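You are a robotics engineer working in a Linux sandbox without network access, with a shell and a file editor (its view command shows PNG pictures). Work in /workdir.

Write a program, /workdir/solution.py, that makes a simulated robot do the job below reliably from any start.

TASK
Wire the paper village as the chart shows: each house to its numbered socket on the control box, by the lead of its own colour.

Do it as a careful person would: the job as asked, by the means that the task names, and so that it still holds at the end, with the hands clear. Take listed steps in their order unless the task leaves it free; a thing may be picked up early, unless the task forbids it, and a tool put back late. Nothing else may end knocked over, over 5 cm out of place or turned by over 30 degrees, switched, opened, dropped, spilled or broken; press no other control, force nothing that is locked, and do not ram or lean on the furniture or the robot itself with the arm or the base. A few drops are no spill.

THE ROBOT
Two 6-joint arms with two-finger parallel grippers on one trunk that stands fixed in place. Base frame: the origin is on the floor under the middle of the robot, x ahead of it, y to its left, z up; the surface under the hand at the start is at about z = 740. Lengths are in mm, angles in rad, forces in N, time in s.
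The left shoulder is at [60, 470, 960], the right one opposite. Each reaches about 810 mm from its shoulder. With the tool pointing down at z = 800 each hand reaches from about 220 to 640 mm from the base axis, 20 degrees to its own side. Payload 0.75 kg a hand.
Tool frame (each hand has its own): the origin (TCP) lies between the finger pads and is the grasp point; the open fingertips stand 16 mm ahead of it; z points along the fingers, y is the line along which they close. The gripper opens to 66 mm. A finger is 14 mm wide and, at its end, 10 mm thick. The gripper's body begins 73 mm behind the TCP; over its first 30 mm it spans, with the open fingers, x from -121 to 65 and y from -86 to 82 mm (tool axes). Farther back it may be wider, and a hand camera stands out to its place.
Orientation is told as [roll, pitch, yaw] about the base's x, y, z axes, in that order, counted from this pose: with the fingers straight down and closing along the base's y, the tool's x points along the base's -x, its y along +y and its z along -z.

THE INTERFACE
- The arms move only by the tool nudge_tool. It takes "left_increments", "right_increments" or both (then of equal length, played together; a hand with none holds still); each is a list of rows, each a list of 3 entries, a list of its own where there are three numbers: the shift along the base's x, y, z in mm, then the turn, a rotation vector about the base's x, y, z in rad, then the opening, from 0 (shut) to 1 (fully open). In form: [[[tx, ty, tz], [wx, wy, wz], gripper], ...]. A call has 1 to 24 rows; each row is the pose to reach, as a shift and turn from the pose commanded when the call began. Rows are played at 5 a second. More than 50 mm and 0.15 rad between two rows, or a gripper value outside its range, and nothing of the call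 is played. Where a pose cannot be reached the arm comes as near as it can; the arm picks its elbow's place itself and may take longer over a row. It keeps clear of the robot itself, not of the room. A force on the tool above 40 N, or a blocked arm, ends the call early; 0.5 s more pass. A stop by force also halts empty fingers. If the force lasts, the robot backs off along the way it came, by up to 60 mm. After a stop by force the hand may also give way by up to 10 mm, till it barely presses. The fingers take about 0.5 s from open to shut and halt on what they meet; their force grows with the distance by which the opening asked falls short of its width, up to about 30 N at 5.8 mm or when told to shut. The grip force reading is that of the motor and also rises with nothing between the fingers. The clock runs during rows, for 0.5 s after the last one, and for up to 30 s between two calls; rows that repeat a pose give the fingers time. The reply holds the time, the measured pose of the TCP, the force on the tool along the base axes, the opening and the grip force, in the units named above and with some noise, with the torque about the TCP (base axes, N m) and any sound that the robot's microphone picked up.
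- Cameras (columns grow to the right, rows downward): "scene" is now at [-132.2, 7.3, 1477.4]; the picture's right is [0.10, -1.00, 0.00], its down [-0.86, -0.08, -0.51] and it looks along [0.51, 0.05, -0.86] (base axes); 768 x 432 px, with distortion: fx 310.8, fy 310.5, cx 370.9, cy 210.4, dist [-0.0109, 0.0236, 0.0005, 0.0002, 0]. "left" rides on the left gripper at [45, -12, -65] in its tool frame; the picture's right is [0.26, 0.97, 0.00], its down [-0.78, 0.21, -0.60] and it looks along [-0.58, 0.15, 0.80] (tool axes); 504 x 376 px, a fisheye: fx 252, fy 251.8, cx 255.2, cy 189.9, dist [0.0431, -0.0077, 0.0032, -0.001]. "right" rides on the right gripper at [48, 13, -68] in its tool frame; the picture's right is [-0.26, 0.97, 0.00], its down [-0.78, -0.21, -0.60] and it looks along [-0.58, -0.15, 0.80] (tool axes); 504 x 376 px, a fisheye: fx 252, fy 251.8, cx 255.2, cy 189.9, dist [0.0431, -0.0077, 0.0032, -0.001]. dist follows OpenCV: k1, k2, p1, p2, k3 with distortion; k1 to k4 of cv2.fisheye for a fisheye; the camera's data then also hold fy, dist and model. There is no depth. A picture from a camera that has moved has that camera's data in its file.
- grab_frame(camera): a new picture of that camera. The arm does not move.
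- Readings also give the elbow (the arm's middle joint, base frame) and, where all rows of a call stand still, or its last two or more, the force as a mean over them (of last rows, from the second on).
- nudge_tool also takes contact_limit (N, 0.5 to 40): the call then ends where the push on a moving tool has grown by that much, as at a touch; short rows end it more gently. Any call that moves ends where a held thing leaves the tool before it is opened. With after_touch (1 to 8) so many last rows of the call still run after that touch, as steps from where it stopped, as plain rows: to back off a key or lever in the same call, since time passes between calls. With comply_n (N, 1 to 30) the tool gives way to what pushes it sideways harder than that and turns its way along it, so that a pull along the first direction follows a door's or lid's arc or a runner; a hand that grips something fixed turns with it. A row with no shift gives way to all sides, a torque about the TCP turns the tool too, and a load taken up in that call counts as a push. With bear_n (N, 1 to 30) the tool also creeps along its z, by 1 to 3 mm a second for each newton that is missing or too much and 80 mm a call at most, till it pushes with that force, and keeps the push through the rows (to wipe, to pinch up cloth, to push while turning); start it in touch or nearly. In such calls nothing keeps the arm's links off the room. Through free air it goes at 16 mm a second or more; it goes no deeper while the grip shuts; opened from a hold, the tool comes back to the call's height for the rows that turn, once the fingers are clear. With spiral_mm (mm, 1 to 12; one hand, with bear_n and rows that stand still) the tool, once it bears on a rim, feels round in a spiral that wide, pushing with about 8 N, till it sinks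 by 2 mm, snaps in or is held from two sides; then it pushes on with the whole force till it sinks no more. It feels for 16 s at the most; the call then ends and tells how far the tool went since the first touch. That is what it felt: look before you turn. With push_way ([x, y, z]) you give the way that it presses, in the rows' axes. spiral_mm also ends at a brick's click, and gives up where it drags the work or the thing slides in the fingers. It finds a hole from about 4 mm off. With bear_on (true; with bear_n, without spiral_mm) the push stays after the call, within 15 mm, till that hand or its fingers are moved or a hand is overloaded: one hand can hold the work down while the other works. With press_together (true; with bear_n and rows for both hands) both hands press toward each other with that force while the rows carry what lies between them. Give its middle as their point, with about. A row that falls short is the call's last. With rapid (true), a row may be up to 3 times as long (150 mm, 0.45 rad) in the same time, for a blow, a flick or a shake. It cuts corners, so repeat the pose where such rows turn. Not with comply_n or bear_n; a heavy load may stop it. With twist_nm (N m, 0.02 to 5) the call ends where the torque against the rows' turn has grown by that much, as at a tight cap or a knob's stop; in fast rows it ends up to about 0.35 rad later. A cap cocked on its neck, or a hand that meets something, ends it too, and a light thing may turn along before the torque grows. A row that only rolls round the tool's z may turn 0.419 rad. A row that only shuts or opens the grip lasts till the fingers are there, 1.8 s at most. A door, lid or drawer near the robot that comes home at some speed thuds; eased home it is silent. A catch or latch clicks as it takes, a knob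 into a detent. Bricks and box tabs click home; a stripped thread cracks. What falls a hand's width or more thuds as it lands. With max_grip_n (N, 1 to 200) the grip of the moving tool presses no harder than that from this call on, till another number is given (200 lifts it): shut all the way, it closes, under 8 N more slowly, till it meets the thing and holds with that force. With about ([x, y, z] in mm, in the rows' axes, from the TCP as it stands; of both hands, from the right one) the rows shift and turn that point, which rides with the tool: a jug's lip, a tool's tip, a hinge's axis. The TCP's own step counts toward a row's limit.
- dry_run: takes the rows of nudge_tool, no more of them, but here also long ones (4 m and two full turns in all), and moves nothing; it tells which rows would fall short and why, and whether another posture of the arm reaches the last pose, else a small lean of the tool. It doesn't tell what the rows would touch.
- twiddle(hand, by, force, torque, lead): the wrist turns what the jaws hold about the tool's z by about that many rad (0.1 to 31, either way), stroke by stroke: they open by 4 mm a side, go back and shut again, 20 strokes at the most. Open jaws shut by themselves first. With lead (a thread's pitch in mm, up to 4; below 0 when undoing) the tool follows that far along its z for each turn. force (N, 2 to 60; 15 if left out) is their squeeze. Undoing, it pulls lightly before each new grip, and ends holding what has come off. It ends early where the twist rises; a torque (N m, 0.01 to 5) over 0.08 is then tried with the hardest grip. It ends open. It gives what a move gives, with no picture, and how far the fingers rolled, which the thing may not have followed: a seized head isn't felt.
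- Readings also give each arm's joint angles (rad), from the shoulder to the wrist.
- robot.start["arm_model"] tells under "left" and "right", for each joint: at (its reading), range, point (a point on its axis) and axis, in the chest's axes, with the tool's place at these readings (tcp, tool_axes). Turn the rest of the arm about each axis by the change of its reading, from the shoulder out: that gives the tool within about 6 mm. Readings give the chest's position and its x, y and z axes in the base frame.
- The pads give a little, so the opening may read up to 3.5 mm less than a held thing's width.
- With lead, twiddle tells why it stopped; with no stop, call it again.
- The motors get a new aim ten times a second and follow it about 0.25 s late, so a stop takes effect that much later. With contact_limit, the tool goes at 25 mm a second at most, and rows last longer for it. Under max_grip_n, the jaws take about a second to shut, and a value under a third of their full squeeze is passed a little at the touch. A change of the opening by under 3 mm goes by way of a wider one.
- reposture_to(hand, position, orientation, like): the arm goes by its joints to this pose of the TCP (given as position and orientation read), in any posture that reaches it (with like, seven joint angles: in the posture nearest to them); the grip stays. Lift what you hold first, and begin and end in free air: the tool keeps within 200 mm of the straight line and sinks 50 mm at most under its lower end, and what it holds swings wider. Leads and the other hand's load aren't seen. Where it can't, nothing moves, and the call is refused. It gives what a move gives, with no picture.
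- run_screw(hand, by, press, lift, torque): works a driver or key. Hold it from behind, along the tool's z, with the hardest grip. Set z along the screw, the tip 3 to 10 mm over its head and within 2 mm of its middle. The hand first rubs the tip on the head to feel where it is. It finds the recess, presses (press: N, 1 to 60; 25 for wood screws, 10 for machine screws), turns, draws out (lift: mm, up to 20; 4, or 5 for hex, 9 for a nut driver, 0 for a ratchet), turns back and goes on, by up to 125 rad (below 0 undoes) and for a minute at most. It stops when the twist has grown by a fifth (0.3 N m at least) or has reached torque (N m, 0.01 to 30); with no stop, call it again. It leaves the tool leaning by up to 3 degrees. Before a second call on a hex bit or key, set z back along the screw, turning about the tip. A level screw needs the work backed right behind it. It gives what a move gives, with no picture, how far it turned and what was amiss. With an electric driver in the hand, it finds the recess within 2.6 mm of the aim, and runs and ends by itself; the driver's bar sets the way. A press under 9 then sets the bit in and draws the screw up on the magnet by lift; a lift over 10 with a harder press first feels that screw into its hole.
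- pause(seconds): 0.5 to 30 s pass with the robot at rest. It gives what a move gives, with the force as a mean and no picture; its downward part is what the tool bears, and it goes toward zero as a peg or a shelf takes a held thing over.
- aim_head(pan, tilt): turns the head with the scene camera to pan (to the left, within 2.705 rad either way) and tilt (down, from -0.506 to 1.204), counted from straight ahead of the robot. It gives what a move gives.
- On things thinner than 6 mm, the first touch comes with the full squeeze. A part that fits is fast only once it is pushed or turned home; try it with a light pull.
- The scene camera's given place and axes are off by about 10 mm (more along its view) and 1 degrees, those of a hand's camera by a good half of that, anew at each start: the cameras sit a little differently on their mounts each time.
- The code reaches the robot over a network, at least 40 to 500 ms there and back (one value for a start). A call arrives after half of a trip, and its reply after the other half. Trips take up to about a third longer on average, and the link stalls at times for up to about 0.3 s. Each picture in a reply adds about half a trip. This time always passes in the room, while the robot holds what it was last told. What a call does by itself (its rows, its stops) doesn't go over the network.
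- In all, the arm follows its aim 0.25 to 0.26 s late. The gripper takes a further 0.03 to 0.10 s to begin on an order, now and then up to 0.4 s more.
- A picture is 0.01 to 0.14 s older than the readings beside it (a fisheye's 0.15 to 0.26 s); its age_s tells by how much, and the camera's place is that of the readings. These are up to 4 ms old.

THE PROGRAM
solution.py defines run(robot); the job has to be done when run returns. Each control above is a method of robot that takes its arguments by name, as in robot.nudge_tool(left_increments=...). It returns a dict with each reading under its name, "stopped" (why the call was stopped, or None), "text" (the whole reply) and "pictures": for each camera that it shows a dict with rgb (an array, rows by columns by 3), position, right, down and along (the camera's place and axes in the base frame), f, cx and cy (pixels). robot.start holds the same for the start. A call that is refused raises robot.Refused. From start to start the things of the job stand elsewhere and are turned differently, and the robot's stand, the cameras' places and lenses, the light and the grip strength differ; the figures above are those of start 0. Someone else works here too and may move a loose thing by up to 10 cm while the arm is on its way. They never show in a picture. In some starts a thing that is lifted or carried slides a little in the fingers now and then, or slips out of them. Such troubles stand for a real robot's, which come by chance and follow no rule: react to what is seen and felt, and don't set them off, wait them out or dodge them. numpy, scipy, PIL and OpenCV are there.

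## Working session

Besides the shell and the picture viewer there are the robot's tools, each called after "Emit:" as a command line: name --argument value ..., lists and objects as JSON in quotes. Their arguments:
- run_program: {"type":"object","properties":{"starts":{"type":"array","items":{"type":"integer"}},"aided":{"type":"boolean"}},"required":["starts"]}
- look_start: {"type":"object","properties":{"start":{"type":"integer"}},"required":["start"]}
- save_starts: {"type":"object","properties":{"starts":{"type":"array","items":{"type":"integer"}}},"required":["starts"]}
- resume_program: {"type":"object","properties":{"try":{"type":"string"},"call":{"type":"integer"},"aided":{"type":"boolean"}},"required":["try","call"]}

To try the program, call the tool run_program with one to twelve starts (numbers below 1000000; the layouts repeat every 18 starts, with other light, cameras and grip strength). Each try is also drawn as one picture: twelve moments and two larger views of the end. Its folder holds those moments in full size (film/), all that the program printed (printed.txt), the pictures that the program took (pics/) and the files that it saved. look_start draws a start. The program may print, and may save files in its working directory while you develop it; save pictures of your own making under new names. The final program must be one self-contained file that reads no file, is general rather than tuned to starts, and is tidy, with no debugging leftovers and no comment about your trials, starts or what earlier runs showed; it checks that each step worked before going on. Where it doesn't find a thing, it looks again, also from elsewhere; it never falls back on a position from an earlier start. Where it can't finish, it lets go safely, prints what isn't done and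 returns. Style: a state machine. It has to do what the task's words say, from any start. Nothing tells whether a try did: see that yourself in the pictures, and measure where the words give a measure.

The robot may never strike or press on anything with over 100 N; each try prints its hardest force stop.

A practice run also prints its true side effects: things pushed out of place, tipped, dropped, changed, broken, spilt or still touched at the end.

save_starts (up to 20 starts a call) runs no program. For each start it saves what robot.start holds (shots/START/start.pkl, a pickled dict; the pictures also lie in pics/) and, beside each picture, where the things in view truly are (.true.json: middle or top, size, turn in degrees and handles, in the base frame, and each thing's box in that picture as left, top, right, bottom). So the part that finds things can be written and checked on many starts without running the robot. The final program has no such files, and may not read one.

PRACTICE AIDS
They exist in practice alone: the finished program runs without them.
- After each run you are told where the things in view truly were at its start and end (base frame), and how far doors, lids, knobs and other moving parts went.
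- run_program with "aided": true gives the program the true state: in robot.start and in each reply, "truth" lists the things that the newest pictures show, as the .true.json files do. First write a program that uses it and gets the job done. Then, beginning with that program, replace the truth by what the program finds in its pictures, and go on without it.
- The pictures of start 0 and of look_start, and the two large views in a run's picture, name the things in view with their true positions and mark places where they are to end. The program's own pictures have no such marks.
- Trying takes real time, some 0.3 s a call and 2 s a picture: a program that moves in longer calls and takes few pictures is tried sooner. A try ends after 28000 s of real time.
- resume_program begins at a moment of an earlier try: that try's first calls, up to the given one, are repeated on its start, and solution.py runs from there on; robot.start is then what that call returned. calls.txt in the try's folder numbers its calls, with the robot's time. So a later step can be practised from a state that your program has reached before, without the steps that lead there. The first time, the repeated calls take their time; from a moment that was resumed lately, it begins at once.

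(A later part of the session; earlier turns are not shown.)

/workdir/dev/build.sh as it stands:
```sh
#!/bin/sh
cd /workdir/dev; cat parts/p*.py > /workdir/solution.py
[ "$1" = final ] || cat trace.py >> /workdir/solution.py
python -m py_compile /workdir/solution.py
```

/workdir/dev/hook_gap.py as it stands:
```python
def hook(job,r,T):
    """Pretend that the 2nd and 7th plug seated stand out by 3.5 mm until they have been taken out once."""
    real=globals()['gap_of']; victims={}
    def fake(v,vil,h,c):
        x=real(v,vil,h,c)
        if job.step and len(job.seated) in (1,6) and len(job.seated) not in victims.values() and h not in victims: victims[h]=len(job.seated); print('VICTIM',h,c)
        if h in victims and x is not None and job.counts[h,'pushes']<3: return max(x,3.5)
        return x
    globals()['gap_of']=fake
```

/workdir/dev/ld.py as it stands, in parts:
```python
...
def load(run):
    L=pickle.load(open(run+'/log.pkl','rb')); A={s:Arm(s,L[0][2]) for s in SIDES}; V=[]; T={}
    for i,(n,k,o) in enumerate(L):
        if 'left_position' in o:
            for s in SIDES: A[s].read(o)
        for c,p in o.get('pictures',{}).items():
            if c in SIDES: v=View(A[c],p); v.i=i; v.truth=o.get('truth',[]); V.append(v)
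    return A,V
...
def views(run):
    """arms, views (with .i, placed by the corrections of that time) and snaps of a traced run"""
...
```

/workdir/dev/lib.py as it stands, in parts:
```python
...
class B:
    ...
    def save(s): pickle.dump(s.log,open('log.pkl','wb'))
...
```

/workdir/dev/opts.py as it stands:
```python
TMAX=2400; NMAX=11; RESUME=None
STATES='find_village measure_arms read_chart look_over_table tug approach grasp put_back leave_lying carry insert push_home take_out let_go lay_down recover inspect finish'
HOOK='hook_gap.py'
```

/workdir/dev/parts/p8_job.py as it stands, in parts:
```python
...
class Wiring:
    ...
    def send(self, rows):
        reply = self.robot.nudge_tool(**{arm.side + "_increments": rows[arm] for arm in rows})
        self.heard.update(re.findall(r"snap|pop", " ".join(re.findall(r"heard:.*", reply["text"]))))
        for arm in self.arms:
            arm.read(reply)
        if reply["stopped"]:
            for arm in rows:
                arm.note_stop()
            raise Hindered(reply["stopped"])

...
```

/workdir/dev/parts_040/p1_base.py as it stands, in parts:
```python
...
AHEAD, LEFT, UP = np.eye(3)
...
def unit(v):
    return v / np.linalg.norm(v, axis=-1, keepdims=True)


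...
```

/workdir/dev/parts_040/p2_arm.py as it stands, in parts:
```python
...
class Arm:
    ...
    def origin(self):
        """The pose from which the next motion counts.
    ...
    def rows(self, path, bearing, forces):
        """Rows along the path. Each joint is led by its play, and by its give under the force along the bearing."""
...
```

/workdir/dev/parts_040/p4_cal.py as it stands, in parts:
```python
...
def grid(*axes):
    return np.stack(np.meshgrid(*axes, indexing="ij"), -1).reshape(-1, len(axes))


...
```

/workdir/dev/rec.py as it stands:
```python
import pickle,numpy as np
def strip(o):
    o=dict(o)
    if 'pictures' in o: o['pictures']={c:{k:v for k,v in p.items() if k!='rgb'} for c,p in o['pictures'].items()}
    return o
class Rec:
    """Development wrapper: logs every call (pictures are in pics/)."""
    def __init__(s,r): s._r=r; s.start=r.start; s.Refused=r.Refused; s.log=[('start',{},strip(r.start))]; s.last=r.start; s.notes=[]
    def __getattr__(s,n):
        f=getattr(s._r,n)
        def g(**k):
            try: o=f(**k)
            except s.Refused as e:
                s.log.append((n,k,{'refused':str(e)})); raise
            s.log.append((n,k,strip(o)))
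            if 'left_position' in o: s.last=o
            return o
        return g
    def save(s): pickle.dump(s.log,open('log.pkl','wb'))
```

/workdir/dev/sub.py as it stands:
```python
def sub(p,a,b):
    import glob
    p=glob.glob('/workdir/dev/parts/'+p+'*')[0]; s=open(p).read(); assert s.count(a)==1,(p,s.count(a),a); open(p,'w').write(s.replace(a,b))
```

```bash
cd /workdir/dev; grep -n "\.load" parts/*.py; python - <<'E'
from sub import sub
sub('p2','self.load = reply[self.side + "_wrist_force"][2]','self.force = np.array(reply[self.side + "_wrist_force"])')
sub('p8','''            if arm.load > 5.5:
                break
        if arm.load > 13:
            self.send({arm: arm.rows([arm.origin()] * 2, -UP, 9 - arm.load)})
''','''            if arm.force[2] > 5.5:
                break
        if arm.force[2] > 13:
            excess = arm.force * (1 - 9 / arm.force[2])
            self.send({arm: arm.rows([arm.origin()] * 2, -unit(excess), -np.linalg.norm(excess))})
''')
E
sed -i "s/^HOOK=.*/HOOK=None/" opts.py; ./build.sh
```

```text
parts/p2_arm.py:56:        self.load = reply[self.side + "_wrist_force"][2]
parts/p8_job.py:280:            if arm.load > 5.5:
parts/p8_job.py:282:        if arm.load > 13:
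parts/p8_job.py:283:            self.send({arm: arm.rows([arm.origin()] * 2, -UP, 9 - arm.load)})
```

Emit:
run_program --starts '[116,125,44,90,109,138]'

```text
start 116: the program ran to its end; ended at 715 s after 317 calls; force stops 0; side effects: none; picture: runs/042_start116/film.png
truly, at the start (base frame, mm): green lead middle [243.0, -87.0, 743.0]; green plug middle [243.0, 176.0, 746.0], turned 0.0 degrees; green plug middle [244.0, -350.0, 746.0], turned 0.0 degrees; red lead middle [288.0, -84.0, 743.0]; red plug middle [298.0, 178.0, 746.0], turned -2.0 degrees; red plug middle [278.0, -347.0, 746.0], turned -2.0 degrees; pink lead middle [424.0, 31.0, 743.0]; pink plug middle [412.0, 293.0, 746.0], turned 3.0 degrees; pink plug middle [436.0, -232.0, 746.0], turned 3.0 degrees; yellow lead middle [340.0, -56.0, 743.0]; yellow plug middle [334.0, 206.0, 746.0], turned 2.0 degrees; yellow plug middle [346.0, -319.0, 746.0], turned 2.0 degrees; blue lead middle [404.0, -120.0, 743.0]; blue plug middle [385.0, 142.0, 746.0], turned 4.0 degrees; blue plug middle [423.0, -383.0, 746.0], turned 4.0 degrees; wiring chart middle [708.0, -94.0, 903.0], turned -93.0 degrees
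truly, at the end (base frame, mm): green lead middle [346.0, -138.0, 762.0]; green plug middle [458.0, -4.0, 774.0], turned -89.0 degrees; green plug middle [458.0, -310.0, 774.0], turned -89.0 degrees; red lead middle [349.0, 51.0, 761.0]; red plug middle [458.0, 230.0, 774.0], turned -89.0 degrees; red plug middle [458.0, -76.0, 774.0], turned 90.0 degrees; pink lead middle [372.0, -229.0, 756.0]; pink plug middle [457.0, -41.0, 774.0], turned -88.0 degrees; pink plug middle [458.0, -420.0, 774.0], turned 89.0 degrees; yellow lead middle [348.0, 28.0, 756.0]; yellow plug middle [458.0, 120.0, 774.0], turned -88.0 degrees; yellow plug middle [458.0, 31.0, 774.0], turned -88.0 degrees; blue lead middle [354.0, -107.0, 756.0]; blue plug middle [458.0, -112.0, 774.0], turned -87.0 degrees; blue plug middle [458.0, -200.0, 774.0], turned 91.0 degrees
171 yellow lead: another lead came up with the plug
317 done: every house is wired to its socket
317 rounds 14 t 714.5 cpu 132

start 125: the program ran to its end; ended at 696 s after 377 calls; force stops 0; side effects: none; picture: runs/042_start125/film.png
truly, at the start (base frame, mm): green lead middle [360.0, -141.0, 743.0]; green plug middle [405.0, 117.0, 746.0], turned -20.0 degrees; green plug middle [345.0, -403.0, 746.0], turned -1.0 degrees; red lead middle [248.0, -27.0, 743.0]; red plug middle [271.0, 235.0, 746.0], turned -5.0 degrees; red plug middle [225.0, -288.0, 746.0], turned -5.0 degrees; pink lead middle [323.0, 63.0, 743.0]; pink plug middle [311.0, 323.0, 747.0], turned 2.0 degrees; pink plug middle [322.0, -196.0, 747.0], turned -12.0 degrees; yellow lead middle [329.0, -13.0, 743.0]; yellow plug middle [357.0, 247.0, 747.0], turned -4.0 degrees; yellow plug middle [311.0, -276.0, 747.0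], turned -4.0 degrees; blue lead middle [422.0, 60.0, 743.0]; blue plug middle [415.0, 322.0, 746.0], turned 2.0 degrees; blue plug middle [428.0, -203.0, 746.0], turned 2.0 degrees; wiring chart middle [697.0, -121.0, 903.0], turned -91.0 degrees
truly, at the end (base frame, mm): green lead middle [354.0, -137.0, 754.0]; green plug middle [457.0, 46.0, 774.0], turned -90.0 degrees; green plug middle [458.0, -260.0, 774.0], turned 90.0 degrees; red lead middle [348.0, 106.0, 755.0]; red plug middle [458.0, 280.0, 774.0], turned -90.0 degrees; red plug middle [458.0, -26.0, 774.0], turned 79.0 degrees; pink lead middle [371.0, -165.0, 757.0]; pink plug middle [457.0, 11.0, 774.0], turned -93.0 degrees; pink plug middle [458.0, -370.0, 774.0], turned -91.0 degrees; yellow lead middle [354.0, 62.0, 758.0]; yellow plug middle [458.0, 170.0, 774.0], turned -91.0 degrees; yellow plug middle [458.0, 81.0, 774.0], turned 88.0 degrees; blue lead middle [348.0, -68.0, 755.0]; blue plug middle [457.0, -61.0, 774.0], turned -92.0 degrees; blue plug middle [458.0, -150.0, 774.0], turned -90.0 degrees; wiring chart middle [697.0, -121.0, 903.0], turned -91.0 degrees
220 pink lead: another lead came up with the plug
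276 pink lead: plug not gripped
377 done: every house is wired to its socket
377 rounds 17 t 695.6 cpu 152

start 44: the program ran to its end; ended at 861 s after 389 calls; force stops 0; side effects: none; picture: runs/042_start44/film.png
truly, at the start (base frame, mm): green lead middle [243.0, -87.0, 743.0]; green plug middle [243.0, 176.0, 746.0], turned 0.0 degrees; green plug middle [244.0, -350.0, 746.0], turned 0.0 degrees; red lead middle [288.0, -84.0, 743.0]; red plug middle [298.0, 178.0, 746.0], turned -2.0 degrees; red plug middle [278.0, -347.0, 746.0], turned -2.0 degrees; pink lead middle [424.0, 31.0, 743.0]; pink plug middle [412.0, 293.0, 746.0], turned 3.0 degrees; pink plug middle [436.0, -232.0, 746.0], turned 3.0 degrees; yellow lead middle [340.0, -56.0, 743.0]; yellow plug middle [334.0, 206.0, 746.0], turned 2.0 degrees; yellow plug middle [346.0, -319.0, 746.0], turned 2.0 degrees; blue lead middle [404.0, -120.0, 743.0]; blue plug middle [385.0, 142.0, 746.0], turned 4.0 degrees; blue plug middle [423.0, -383.0, 746.0], turned 4.0 degrees; wiring chart middle [708.0, -94.0, 903.0], turned -93.0 degrees
truly, at the end (base frame, mm): green lead middle [342.0, -154.0, 756.0]; green plug middle [458.0, -4.0, 774.0], turned -90.0 degrees; green plug middle [457.0, -310.0, 775.0], turned -74.0 degrees; red lead middle [374.0, 63.0, 762.0]; red plug middle [458.0, 230.0, 774.0], turned 94.0 degrees; red plug middle [458.0, -76.0, 774.0], turned 90.0 degrees; pink lead middle [384.0, -203.0, 769.0]; pink plug middle [457.0, -40.0, 774.0], turned -95.0 degrees; pink plug middle [458.0, -420.0, 774.0], turned -92.0 degrees; yellow lead middle [390.0, -18.0, 760.0]; yellow plug middle [458.0, 119.0, 774.0], turned -88.0 degrees; yellow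 plug middle [458.0, 32.0, 774.0], turned 91.0 degrees; blue lead middle [386.0, -157.0, 755.0]; blue plug middle [458.0, -112.0, 774.0], turned -91.0 degrees; blue plug middle [458.0, -200.0, 774.0], turned -89.0 degrees
38 pink lead: cable not gripped
99 blue lead: no plug where it can be picked up
139 pink lead: no plug where it can be picked up
154 pink lead: no plug where it can be picked up
368 push_home left red hole 0 gap 2.0
389 done: every house is wired to its socket
389 rounds 18 t 861.4 cpu 238

start 90: the program ran to its end; ended at 846 s after 440 calls; force stops 1, the hardest at 40 N; side effects: none; picture: runs/042_start90/film.png
truly, at the start (base frame, mm): green lead middle [228.0, -10.0, 743.0]; green plug middle [230.0, 253.0, 746.0], turned 0.0 degrees; green plug middle [226.0, -273.0, 746.0], turned 0.0 degrees; red lead middle [382.0, -164.0, 743.0]; red plug middle [422.0, 94.0, 746.0], turned -1.0 degrees; red plug middle [331.0, -421.0, 746.0], turned -11.0 degrees; pink lead middle [370.0, 73.0, 743.0]; pink plug middle [421.0, 330.0, 747.0], turned -9.0 degrees; pink plug middle [316.0, -182.0, 746.0], turned -2.0 degrees; yellow lead middle [323.0, -30.0, 743.0]; yellow plug middle [292.0, 229.0, 746.0], turned 10.0 degrees; yellow plug middle [372.0, -288.0, 746.0], turned 6.0 degrees; blue lead middle [432.0, -84.0, 743.0]; blue plug middle [443.0, 179.0, 746.0], turned -1.0 degrees; blue plug middle [421.0, -346.0, 746.0], turned -2.0 degrees; wiring chart middle [683.0, -10.0, 903.0], turned -91.0 degrees
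truly, at the end (base frame, mm): green lead middle [342.0, -102.0, 755.0]; green plug middle [458.0, 46.0, 774.0], turned -88.0 degrees; green plug middle [458.0, -260.0, 774.0], turned -81.0 degrees; red lead middle [356.0, 96.0, 756.0]; red plug middle [458.0, 280.0, 774.0], turned -90.0 degrees; red plug middle [458.0, -26.0, 774.0], turned 92.0 degrees; pink lead middle [368.0, -175.0, 760.0]; pink plug middle [458.0, 9.0, 774.0], turned -89.0 degrees; yellow lead middle [364.0, 55.0, 759.0]; yellow plug middle [458.0, 170.0, 774.0], turned -90.0 degrees; yellow plug middle [458.0, 81.0, 774.0], turned -87.0 degrees; blue lead middle [355.0, -49.0, 752.0]; blue plug middle [457.0, -61.0, 774.0], turned -92.0 degrees; blue plug middle [458.0, -150.0, 774.0], turned 92.0 degrees; wiring chart middle [683.0, -10.0, 903.0], turned -91.0 degrees
138 pink lead: no plug where it can be picked up
224 pink lead: another lead came up with the plug
244 red lead: plug not gripped
254 hindered: stopped in row 1 (left hand): the force on the tool passed its limit a
440 done: every house is wired to its socket
440 rounds 22 t 845.7 cpu 198

start 109: the program ran to its end; ended at 560 s after 299 calls; force stops 0; side effects: none; picture: runs/042_start109/film.png
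truly, at the start (base frame, mm): green lead middle [250.0, 18.0, 743.0]; green plug middle [257.0, 280.0, 746.0], turned -1.0 degrees; green plug middle [244.0, -245.0, 746.0], turned -1.0 degrees; red lead middle [310.0, -199.0, 743.0]; red plug middle [262.0, 57.0, 746.0], turned 23.0 degrees; red plug middle [327.0, -460.0, 747.0], turned 3.0 degrees; pink lead middle [308.0, 7.0, 743.0]; pink plug middle [305.0, 269.0, 747.0], turned 2.0 degrees; pink plug middle [280.0, -252.0, 747.0], turned -21.0 degrees; yellow lead middle [380.0, -169.0, 743.0]; yellow plug middle [352.0, 93.0, 746.0], turned 6.0 degrees; yellow plug middle [409.0, -430.0, 746.0], turned 6.0 degrees; blue lead middle [432.0, -75.0, 743.0]; blue plug middle [433.0, 188.0, 746.0], turned 0.0 degrees; blue plug middle [430.0, -337.0, 746.0], turned 0.0 degrees
truly, at the end (base frame, mm): green lead middle [342.0, -105.0, 754.0]; green plug middle [457.0, 46.0, 775.0], turned -94.0 degrees; green plug middle [458.0, -260.0, 774.0], turned -106.0 degrees; red lead middle [347.0, 126.0, 753.0]; red plug middle [458.0, 280.0, 774.0], turned 94.0 degrees; red plug middle [458.0, -26.0, 774.0], turned 89.0 degrees; pink lead middle [368.0, -174.0, 754.0]; pink plug middle [458.0, 10.0, 774.0], turned -90.0 degrees; pink plug middle [458.0, -370.0, 774.0], turned -91.0 degrees; yellow lead middle [377.0, 45.0, 755.0]; yellow plug middle [458.0, 170.0, 774.0], turned -91.0 degrees; yellow plug middle [457.0, 81.0, 774.0], turned 98.0 degrees; blue lead middle [359.0, -33.0, 753.0]; blue plug middle [458.0, -62.0, 774.0], turned -89.0 degrees; blue plug middle [457.0, -150.0, 774.0], turned -84.0 degrees; wiring chart middle [705.0, -58.0, 903.0], turned -90.0 degrees
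277 push_home right blue hole 6 gap 1.5
286 push ended early: stopped in row 8 (right hand): the arm was blocked; the commanded pose
299 done: every house is wired to its socket
299 rounds 13 t 559.9 cpu 136

start 138: the program ran to its end; ended at 631 s after 324 calls; force stops 0; side effects: none; picture: runs/042_start138/film.png
truly, at the start (base frame, mm): green lead middle [228.0, -221.0, 743.0]; green plug middle [224.0, 42.0, 746.0], turned 1.0 degrees; green plug middle [232.0, -484.0, 746.0], turned 1.0 degrees; red lead middle [405.0, -272.0, 743.0]; red plug middle [440.0, -11.0, 747.0], turned -8.0 degrees; red plug middle [366.0, -533.0, 747.0], turned -8.0 degrees; pink lead middle [312.0, -182.0, 743.0]; pink plug middle [330.0, 80.0, 746.0], turned -4.0 degrees; pink plug middle [293.0, -444.0, 746.0], turned -4.0 degrees; yellow lead middle [403.0, -238.0, 743.0]; yellow plug middle [382.0, 11.0, 746.0], turned 2.0 degrees; yellow plug middle [419.0, -484.0, 747.0], turned -20.0 degrees; blue lead middle [391.0, -150.0, 744.0]; blue plug middle [394.0, 111.0, 746.0], turned -5.0 degrees; blue plug middle [381.0, -410.0, 750.0], turned 4.0 degrees; wiring chart middle [730.0, -85.0, 903.0], turned -82.0 degrees
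truly, at the end (base frame, mm): green lead middle [341.0, -207.0, 754.0]; green plug middle [458.0, -54.0, 775.0], turned -92.0 degrees; green plug middle [457.0, -360.0, 773.0], turned -119.0 degrees; red lead middle [365.0, -9.0, 756.0]; red plug middle [457.0, 180.0, 774.0], turned -92.0 degrees; red plug middle [458.0, -126.0, 774.0], turned -89.0 degrees; pink lead middle [375.0, -263.0, 755.0]; pink plug middle [458.0, -90.0, 774.0], turned -88.0 degrees; pink plug middle [458.0, -470.0, 774.0], turned 90.0 degrees; yellow lead middle [346.0, -18.0, 754.0]; yellow plug middle [458.0, 70.0, 774.0], turned -89.0 degrees; yellow plug middle [458.0, -18.0, 774.0], turned 91.0 degrees; blue lead middle [376.0, -125.0, 755.0]; blue plug middle [458.0, -162.0, 774.0], turned -91.0 degrees; blue plug middle [458.0, -250.0, 774.0], turned -90.0 degrees
180 hindered: a hand didn't get where it was sent
303 push_home right green hole 8 gap 1.8
324 done: every house is wired to its socket
324 rounds 15 t 631.3 cpu 167
```

```bash
cd /workdir/dev; python t74.py 042; echo; awk '$1>=238 && $1<=257' ../runs/042_start90/trace.txt | cut -c1-200; echo; awk '$1>=172 && $1<=184' ../runs/042_start138/trace.txt | cut -c1-200
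```

```text
042_start109 71 grasp [-41.4  25.    0. ] F [-6.7 -3.2 13.5] e [ 0.3 -1.2  4.3] -> F [-3.7 -2.5 10.3] e [ 1.  -1.2  4.6] w 11.3 
042_start109 100 grasp [-82.8  25.   10. ] F [-12.7   0.6  20. ] e [-1.  -0.1  3.4] -> F [-3.8 -0.7  5. ] e [-1.6  0.1  3. ] w 11.8 
042_start116 49 grasp [-86.4  15.   20. ] F [-17.   -3.4  22.9] e [-2.6 -0.8  4.3] -> F [-3.9 -0.3  5.6] e [-2.2 -1.1  2.9] w 11.7 
042_start116 94 grasp [ 94.3  10.  -20. ] F [-13.6   7.3  16. ] e [-2.5  0.1  4.4] -> F [-5.   2.9  8. ] e [-2.7 -0.6  3.9] w 10.9 
042_start116 204 grasp [-81.4  25.    0. ] F [-5.7 -3.8 13.4] e [-0.3 -1.   4. ] -> F [-2.7 -3.4  9.8] e [ 2.6 -0.5  4.4] w 11.5 
042_start116 292 grasp [-91.4  25.  -15. ] F [ 1.3  0.4 14.3] e [ 0.6 -0.7  3.6] -> F [2.  0.7 9.5] e [ 1.  -0.4  3.1] w 11.9 
042_start125 90 grasp [ 88.6  30.  -15. ] F [-10.9   3.7  16.8] e [-1.7  0.6  4.6] -> F [-4.8  2.3  6.3] e [-1.5  1.1  3.8] w 11.5 
042_start125 216 grasp [-78.5  25.    0. ] F [ 0.8  2.  14.2] e [1.  0.3 5.2] -> F [-1.9 -0.4 10.7] e [-2.2  0.8  5.1] w 11.3 
042_start125 297 tug [120.7   5.    0. ] F [-5.9 -7.9 13.2] e [-0.6  0.5  4.6] -> F [-1.5 -3.6  6.4] e [2.  2.8 4.7] w 1.5 
042_start138 133 grasp [-84.3  25.    0. ] F [-6.4 -2.6 15.1] e [ 0.3 -1.   5.1] -> F [-2.  -1.4 10.3] e [ 2.3 -0.3  5.5] w 11.5 
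042_start138 156 grasp [-87.9  25.    0. ] F [-8.9 -0.3 13.6] e [-0.5 -0.7  3.1] -> F [-5.3  1.4 10.8] e [-1.1 -0.8  3.1] w 11.9 
042_start138 235 grasp [-92.9  20.    0. ] F [-6.1 -1.5 14.9] e [-0.8 -1.6  2.9] -> F [-4.6 -0.3 11.6] e [-1.4 -1.2  2.9] w 11.4 
042_start138 279 grasp [-90.  20. -20.] F [ 1.9  1.6 29.2] e [2.8 0.3 4.7] -> F [1.8 1.9 6.6] e [3.1 0.1 3.9] w 11.8 
042_start44 36 tug [-92.3   5.    0. ] F [-2.7 -2.  14.7] e [ 3.1  1.6 10.2] -> F [ 0.1 -0.1  3.5] e [2.2 1.2 6.2] w 0.0 
042_start44 111 grasp [-97.2   5.   15. ] F [-12.5  -1.1  21.8] e [-0.2 -0.2  3.4] -> F [-4.2 -0.9  3.7] e [-0.1  0.3  3.5] w 11.5 
042_start44 262 grasp [170.  25.   0.] F [-6.2 -1.4 16.4] e [-0.9 -0.4  4.4] -> F [-2.8  1.1  8.3] e [-0.8  0.6  4.8] w 11.8 
042_start44 344 grasp [-91.4  25.  -15. ] F [-0.9 -2.2 17.3] e [-0.9 -2.5  3.5] -> F [-1.8 -2.3 11.8] e [-0.4 -2.2  2.4] w 11.6 
042_start90 253 grasp [32.8 30.  -5. ] F [-8.8  4.7 12.5] e [-0.3  1.8  3.1] -> F [-8.2  5.3 12.1] e [-0.5  2.3  2.8] w 11.7 STOP
042_start90 392 grasp [90. 15. 15.] F [ 2.2  0.9 16.1] e [1.5 0.9 4.5] -> F [1.9 0.1 5.8] e [2.4 0.2 3.5] w 11.2 
042_start90 415 grasp [-90.  20. -20.] F [ 2.5 -1.3 17.7] e [ 1.3 -1.7  4.8] -> F [ 1.7 -0.5  8.5] e [ 2.2 -1.3  3.6] w 11.2 
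84 [ 5.9  7.7 10.  12.1 17.6]
1 0 52 miss 2 stop 1.0
1 1 17 miss 0 stop 0.0
0 0 13 miss 0 stop 0.0
0 1 2 miss 1 stop 0.0

239 t490 == approach left red hole 0 [448.7 309.1 746.5] yaw 25 L0.65 stance [35.  0.] cost 22.2 cpu 141
239 t490    plugs r(448,309,0|24 0.65)
240 t496    l 19 [446.  307.8 793.1  24.7  35.    0. ] e [-3.9  2.4  0.4 -0.7  0.8  0.3] F [-3.5  2.1  2.9] w 24.0
241 t496 == grasp left red hole 0 [451.6 307.6 746.5] yaw 24 L0.80 stance [30. -5.] cost 0.6 cpu 142
242 t499    l 4 [448.3 307.5 759.9  23.9  30.   -5. ] e [-2.2 -1.5  0.8  0.2 -0.5  0.4] F [-3.2  2.2  2.1] w 24.0
243 t500    l 4 [448.8 306.4 746.4  23.9  30.   -5. ] e [ 4.8 -8.4  9.1 -0.8  1.1 -1.3] F [-3.3 -0.6 12. ] w 25.0
244 t504    l 2 [448.8 306.4 746.4  23.9  30.   -5. ] e [ 7.4 -5.7 13.8 -0.5  1.6 -1.6] F [-6.9  0.7 17.6] w 0.0
244 t504 !! red lead: plug not gripped
244 t504 == leave_lying  cpu 142
245 t507    l 2 [448.8 306.4 746.4  23.9  30.   -5. ] e [  7.4 -10.2  15.5  -1.3   1.9  -1.8] F [-0.1 -1.3  1.9] w 24.0
246 t508    l 5 [447.1 310.2 793.9  23.9  30.   -5. ] e [-6.4 10.2  1.   1.3 -1.4  1.7] F [ 3.3 -3.5 -3.8] w 24.0
246 t508 == look_over_table  cpu 142
247 t513    l 19 [ 342.3  175.8 1030.   -15.   -11.     0. ] e [ 2.8 -0.6 -1.3  0.6 -0.8  0. ] F [-4.1  4.5 -2.2] w 24.0
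249 t513 == approach left red hole 0 [449.9 311.1 746.5] yaw 33 L0.70 stance [ 25. -10.] cost 4.7 cpu 143
249 t513    plugs r(449,311,0|32 0.70)
250 t519    l 20 [442.8 316.6 794.6  32.8  25.  -10. ] e [-2.7  1.1  0.1 -0.3  1.1  0.4] F [-3.5  2.2  2.1] w 24.0
251 t519 == grasp left red hole 0 [450.1 310.4 746.5] yaw 33 L0.84 stance [30. -5.] cost 0.6 cpu 144
252 t522    l 4 [447.  309.8 759.9  32.8  30.   -5. ] e [-0.8  2.   1.  -0.3 -0.1 -0. ] F [-3.9  1.9  2.9] w 24.0
253 t524    l 4 [447.6 308.8 746.4  32.8  30.   -5. ] e [-0.3  1.8  3.1  0.2  0.3  0. ] F [-8.8  4.7 12.5] w 24.6
254 t524    l 2 [447.1 311.1 749.2  33.1  30.4  -4.7] e [0. 0. 0. 0. 0. 0.] F [-8.2  5.3 12.1] w 11.7 stopped in row 1 (left hand): the force on the tool passed its limit at 40 N (the readings are fro
254 t524 !! hindered: stopped in row 1 (left hand): the force on the tool passed its limit at 40 N (the readings are from after the stop); the commanded pose is now the measured one
254 t524 == recover  cpu 145
255 t526    l 5 [426.2 297.5 759.2  33.1  30.4  -4.7] e [0.5 1.6 8.4 0.7 0.  0.2] F [ 4.1 -2.1 -4.1] w 11.7
255 t526 == lay_down  cpu 145
256 t530    l 9 [383.1 282.7 792.9  35.   30.4   0. ] e [ 0.5 -0.6 -0.4 -0.4  0.   0.4] F [0.5 0.2 1.6] w 11.7
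257 t532    l 6 [399.5 294.2 749.9  35.   30.4   0. ] e [-0.8  0.1  1.  -0.3 -0.  -0.3] F [-2.9  1.8  2.7] w 11.7

173 t377 == approach left red hole 0 [290.8 -15.1 746.5] yaw 39 L0.61 stance [20.  0.] cost 31.1 cpu 132
173 t377    plugs r(290,-15,0|38 0.61)
174 t380    r 4 [ 340.3 -366.1 1030.    15.   -11.    -0. ] e [ 2.3  3.1  1.3  0.1  0.2 -0.1] F [5.3 1.5 2.1] w 19.4
175 t384    l 18 [288.5 -17.  792.1  38.6  20.    0. ] e [-1.   5.3 -0.8 -0.1  2.1  0.6] F [ 1.2 -1.9  3.2] w 24.1
176 t384 == grasp left red hole 0 [289.8 -16.6 746.5] yaw 39 L0.79 stance [20.  0.] cost 0.2 cpu 133
177 t386    l 4 [287.4 -18.5 758.1  39.3  20.    0. ] e [-0.   2.   0.1 -0.3 -0.1 -0.2] F [-1.5  2.4  1.7] w 24.1
178 t388    l 4 [287.4 -18.5 744.6  39.3  20.    0. ] e [-0.7  3.   2.4  0.3  0.1  0.4] F [-4.6 13.2  7.8] w 22.9
179 t389    l 2 [287.4 -18.5 744.6  39.3  20.    0. ] e [0.3 1.3 2.1 0.4 0.  0.1] F [-3.9 11.7  6.9] w 11.4
180 t390    l 6 [275.  -28.6 792.1  39.3  20.    0. ] e [  6.5   7.8 -45.4   0.4   0.3   0.1] F [-2.  11.3  2.5] w 11.4 left hand out of reach, approached as far as the arm can: row 2 (row 2: the arm 
180 t390 !! hindered: a hand didn't get where it was sent
180 t390 == recover  cpu 133
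181 t391    l 5 [262.3 -36.8 756.7  39.7  20.3   0.1] e [ 19.1  15.9 -10.   -0.   -0.    0. ] F [-1.6 10.8  2.6] w 11.4 left hand out of reach, approached as far as the arm can: row 1 (row 1: the arm 
181 t391 == lay_down  cpu 133
182 t395    l 12 [275.2  30.  792.1  35.   20.3   0. ] e [ 1.7 -2.8  0.  -0.2 -0.4 -0.1] F [ 0.7 -2.   1.1] w 11.4
183 t397    l 6 [291.5  41.5 749.1  35.   20.3   0. ] e [-2.2  0.2  0.5 -0.2 -0.4  0. ] F [ 0.7 -2.3  2.4] w 11.4
184 t398    l 2 [291.5  41.5 749.1  35.   20.3   0. ] e [-1.8  1.8 -0.6  0.  -0.1  0.3] F [0.  0.  2.1] w 23.5
```

```bash
cd /workdir/dev; awk '$1>=180 && $1<=181' ../runs/042_start138/trace.txt | cut -c80-600; grep -l "out of reach" ../runs/0[234]*/trace.txt | wc -l; grep -h "out of reach" ../runs/02[4-9]*/trace.txt ../runs/0[34]*/trace.txt | cut -c1-330 | head -20; python - <<'E'
from ld import *
A,get,L,S=views('042_start138')
for i in (178,179,180,181): o=L[i][2]; print(i,o['left_position'],o['left_joint angles'],o['left_elbow'])
E
```

```text
4   0.3   0.1] F [-2.  11.3  2.5] w 11.4 left hand out of reach, approached as far as the arm can: row 2 (row 2: the arm would meet the robot's body; short by 8.0 mm and 0.0 rad)


   -0.    0. ] F [-1.6 10.8  2.6] w 11.4 left hand out of reach, approached as far as the arm can: row 1 (row 1: the arm would meet the robot's body; short by 13.0 mm and 0.017 rad)

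5
962 t1697    r 18 [444.5 124.6 810.    0.   24.5   0. ] e [-51.  -48.3  37.8  -0.4  -0.4  -0.1] F [-2.1 -2.7  1.5] w 11.5 right hand out of reach, approached as far as the arm can: row 14 (row 14: joint 2 at its end (1 is at the shoulder); short by 7.0 mm and 0.017 rad) heard: pop
152 t337    l 15 [179.4  84.9 800.   80.2   5.7   0. ] e [17.6 -0.6 13.5 -0.1 -0.6 -0.2] F [-0.2 -2.9  0.4] w 11.7 left hand out of reach, approached as far as the arm can: row 14 (row 14: the arm would meet the robot's body; short by 21.0 mm and 0.0 rad)
160 t369    r 22 [444.5 127.1 810.    0.   24.6   0. ] e [-48.8 -87.2  44.7 -20.7  -1.   -0.3] F [1.3 1.5 0.1] w 11.8 right hand out of reach, approached as far as the arm can: row 15 (row 15: joint 2 at its end (1 is at the shoulder); short by 8.0 mm and 0.052 rad)
407 t690    l 2 [424.4 -26.9 745.  -12.2  25.    0. ] e [ 7.9 -7.2 15.2 -0.   1.9 -1.5] F [-0.1 -0.1  0.1] w 24.1 left hand out of reach, approached as far as the arm can: row 1 (row 1: the arm can't take that pose from this posture; short by 0.0 mm and 0.052 rad)
180 t390    l 6 [275.  -28.6 792.1  39.3  20.    0. ] e [  6.5   7.8 -45.4   0.4   0.3   0.1] F [-2.  11.3  2.5] w 11.4 left hand out of reach, approached as far as the arm can: row 2 (row 2: the arm would meet the robot's body; short by 8.0 mm and 0.0 rad)
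181 t391    l 5 [262.3 -36.8 756.7  39.7  20.3   0.1] e [ 19.1  15.9 -10.   -0.   -0.    0. ] F [-1.6 10.8  2.6] w 11.4 left hand out of reach, approached as far as the arm can: row 1 (row 1: the arm would meet the robot's body; short by 13.0 mm and 0.017 rad)
178 [280.5, -21.3, 758.5] [1.274, 1.012, 0.0, 0.984, -0.358, 1.293, 2.114] [141.9, 196.2, 1068.3]
179 [281.4, -23.0, 758.3] [1.274, 1.016, 0.0, 0.976, -0.358, 1.295, 2.114] [143.3, 195.5, 1067.6]
180 [275.1, -26.6, 758.3] [1.288, 1.023, 0.0, 0.962, -0.36, 1.307, 2.129] [142.6, 195.8, 1065.2]
181 [275.0, -26.7, 758.3] [1.288, 1.025, 0.0, 0.96, -0.36, 1.307, 2.129] [142.6, 195.8, 1065.2]
```

```bash
cd /workdir/dev; cat > t75.py <<'E'
import pickle,glob,numpy as np
import matplotlib; matplotlib.use('Agg'); import matplotlib.pyplot as plt
R=[]
for f in sorted(glob.glob('../runs/02[4-9]*/log.pkl')+glob.glob('../runs/0[34]*/log.pkl')):
    L=pickle.load(open(f,'rb'))
    for i,(n,k,o) in enumerate(L):
        if n!='nudge_tool' or 'left_elbow' not in o: continue
        for s,g in (('left',1),('right',-1)):
            if s+'_increments' in k:
                e=o[s+'_elbow']; hit=any(l.startswith(s) and "robot's body" in l for l in o['text'].split('\n'))
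                R.append((e[0],g*e[1],e[2],g*o[s+'_wrist_force'][1],hit,g,*o[s+'_position'],f[8:-8],i))
A=np.array([r[:9] for r in R],float); np.save('/tmp/elb.npy',A)
r=np.hypot(A[:,0],A[:,1]); 
for j in r.argsort()[:40]: print(R[j][9],R[j][10],np.round(A[j],0),round(r[j]))
fig,ax=plt.subplots(1,2,figsize=(15,7))
for a,(i,j) in zip(ax,((0,1),(1,2))):
    s=a.scatter(A[:,i],A[:,j],c=A[:,3],s=5,vmin=-10,vmax=14,cmap='jet'); h=A[:,4]>0; a.plot(A[h,i],A[h,j],'kx'); a.grid()
plt.colorbar(s); plt.savefig('v/h.png',dpi=80)
E
python t75.py 2>&1 | head -50
```

```text
Traceback (most recent call last):
  File "/workdir/dev/t75.py", line 2, in <module>
    import matplotlib; matplotlib.use('Agg'); import matplotlib.pyplot as plt
    ^^^^^^^^^^^^^^^^^
ModuleNotFoundError: No module named 'matplotlib'
```

```bash
cd /workdir/dev; sed -i '/matplotlib/d; /^fig,ax/,$d' t75.py; cat >> t75.py <<'E'
for lo,hi in ((0,240),(240,250),(250,260),(260,270),(270,280),(280,300),(300,340)):
    m=(r>=lo)&(r<hi); print(lo,hi,m.sum(),np.percentile(A[m,3],[10,50,90,100]).round(1) if m.any() else '')
print('hits'); 
for j in np.flatnonzero(A[:,4]): print(R[j][9],R[j][10],np.round(A[j],0),round(r[j]))
E
sed -i 's/^import pickle,glob,numpy as np/&; np.set_printoptions(suppress=True,linewidth=200)/' t75.py; python t75.py
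```

```text
033_start1020 290 [ 139.  185. 1041.    9.    0.   -1.  310.   97.  763.] 232
033_start1020 289 [ 137.  187. 1044.   -1.    0.   -1.  309.   96.  771.] 232
033_start1020 291 [ 138.  187. 1040.   14.    0.   -1.  310.   97.  763.] 232
025_start66 195 [ 144.  185. 1035.    8.    0.    1.  279.  -38.  762.] 235
025_start66 196 [ 148.  185. 1036.    5.    0.    1.  278.  -38.  761.] 237
025_start66 194 [ 146.  187. 1043.   11.    0.    1.  278.  -34.  766.] 237
033_start1020 292 [ 138.  193. 1058.    3.    0.   -1.  308.   94.  799.] 237
033_start1020 287 [ 141.  192. 1058.   -4.    0.   -1.  310.   94.  794.] 238
025_start66 197 [ 147.  190. 1051.    3.    0.    1.  279.  -35.  802.] 240
042_start138 178 [ 142.  196. 1068.   13.    0.    1.  280.  -21.  758.] 242
042_start138 180 [ 143.  196. 1065.   11.    1.    1.  275.  -27.  758.] 242
042_start138 181 [ 143.  196. 1065.   11.    1.    1.  275.  -27.  758.] 242
042_start138 179 [ 143.  196. 1068.   11.    0.    1.  281.  -23.  758.] 242
025_start68 119 [ 148.  192. 1057.    1.    0.    1.  305.  -95.  753.] 242
042_start138 177 [ 142.  199. 1077.    2.    0.    1.  281.  -22.  770.] 244
025_start68 118 [ 148.  195. 1059.    5.    0.    1.  305.  -95.  754.] 245
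025_start68 121 [ 151.  193. 1052.    7.    0.    1.  305.  -96.  753.] 245
025_start68 117 [ 149.  195. 1062.   11.    0.    1.  303.  -93.  764.] 246
025_start68 120 [ 151.  194. 1056.   10.    0.    1.  305.  -95.  753.] 246
025_start68 122 [ 144.  199. 1077.    2.    0.    1.  302.  -92.  798.] 246
025_start68 116 [ 150.  196. 1066.   11.    0.    1.  302.  -91.  762.] 247
040_start138 196 [ 155.  192. 1044.   14.    0.    1.  338.  -43.  762.] 247
042_start138 175 [ 138.  206. 1092.   -2.    0.    1.  281.  -17.  802.] 247
040_start138 195 [ 154.  194. 1046.   12.    0.    1.  337.  -43.  763.] 248
033_start1076 481 [ 156.  193. 1048.   -1.    0.   -1.  337.   75.  764.] 249
033_start1076 480 [ 156.  193. 1048.   11.    0.   -1.  337.   76.  764.] 249
040_start138 192 [ 154.  197. 1063.    8.    0.    1.  334.  -40.  799.] 250
040_start138 194 [ 158.  195. 1051.   10.    0.    1.  334.  -40.  767.] 251
033_start83 437 [ 164.  190. 1031.   13.    0.   -1.  324.   -2.  758.] 251
025_start68 114 [ 144.  207. 1081.   -1.    0.    1.  303.  -91.  791.] 252
033_start1076 479 [ 150.  203. 1078.   -0.    0.   -1.  324.   73.  806.] 252
033_start1015 58 [ 153.  201. 1067.   -1.    0.   -1.  258.    2.  784.] 253
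033_start1015 57 [ 153.  201. 1067.   -1.    0.   -1.  259.    2.  785.] 253
033_start83 433 [ 158.  197. 1056.   -0.    0.   -1.  319.  -11.  797.] 253
042_start44 298 [ 146.  207. 1092.   -1.    0.    1.  261.  -33.  801.] 253
024_start37 155 [ 167.  191. 1024.   15.    0.    1.  277.  -96.  757.] 254
025_start66 192 [ 149.  205. 1084.   -3.    0.    1.  274.  -34.  797.] 254
033_start83 435 [ 163.  195. 1038.    2.    0.   -1.  323.   -2.  769.] 254
025_start67 37 [ 148.  207. 1085.   -0.    0.   -1.  254.   44.  781.] 254
025_start67 38 [ 148.  207. 1085.    2.    0.   -1.  254.   44.  781.] 254
0 240 8 [-1.9  6.6 12.  13.9]
240 250 18 [ 0.7 10.6 12.4 13.5]
250 260 38 [-2.8  3.4 13.2 16.3]
260 270 70 [-1.8  0.4 10.9 15.7]
270 280 108 [-10.8   1.4  11.7  14.8]
280 300 870 [-2.4  3.9 11.1 17.7]
300 340 3044 [-3.5  4.   9.3 17.5]
hits
024_start38 152 [ 117.  293. 1204.   -3.    1.    1.  196.   75.  824.] 316
042_start138 180 [ 143.  196. 1065.   11.    1.    1.  275.  -27.  758.] 242
042_start138 181 [ 143.  196. 1065.   11.    1.    1.  275.  -27.  758.] 242
```

```bash
cd /workdir/dev; ./build.sh final; python lint.py; rm -rf parts_043; cp -r parts parts_043; cp ../solution.py solution_043.py; grep -n "open(\|pickle\|truth\|import \|#" ../solution.py | grep -v "^.*# -----" | head -30; wc ../solution.py; ls ../runs | sed 's/.*start//' | sort -n | uniq | awk '$1>113 && $1<1000' | tr '\n' ' '
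```

```text
attrs never read set()
1659 lines
7:import re
8:from collections import Counter
9:from functools import cached_property
10:from itertools import combinations, product
12:import cv2
13:import numpy as np
14:from scipy import ndimage
15:from scipy.optimize import least_squares, linear_sum_assignment
16:from scipy.sparse.csgraph import dijkstra
17:from scipy.spatial.distance import cdist
18:from scipy.spatial.transform import Rotation
283:# Its frame has its origin on the table under the middle socket, x into the front and y to the left.
540:# hue and its tolerance in degrees, the chroma that counts in full, and the range of saturation
 1658  9127 79268 ../solution.py
116 120 122 123 125 128 138 156 
```

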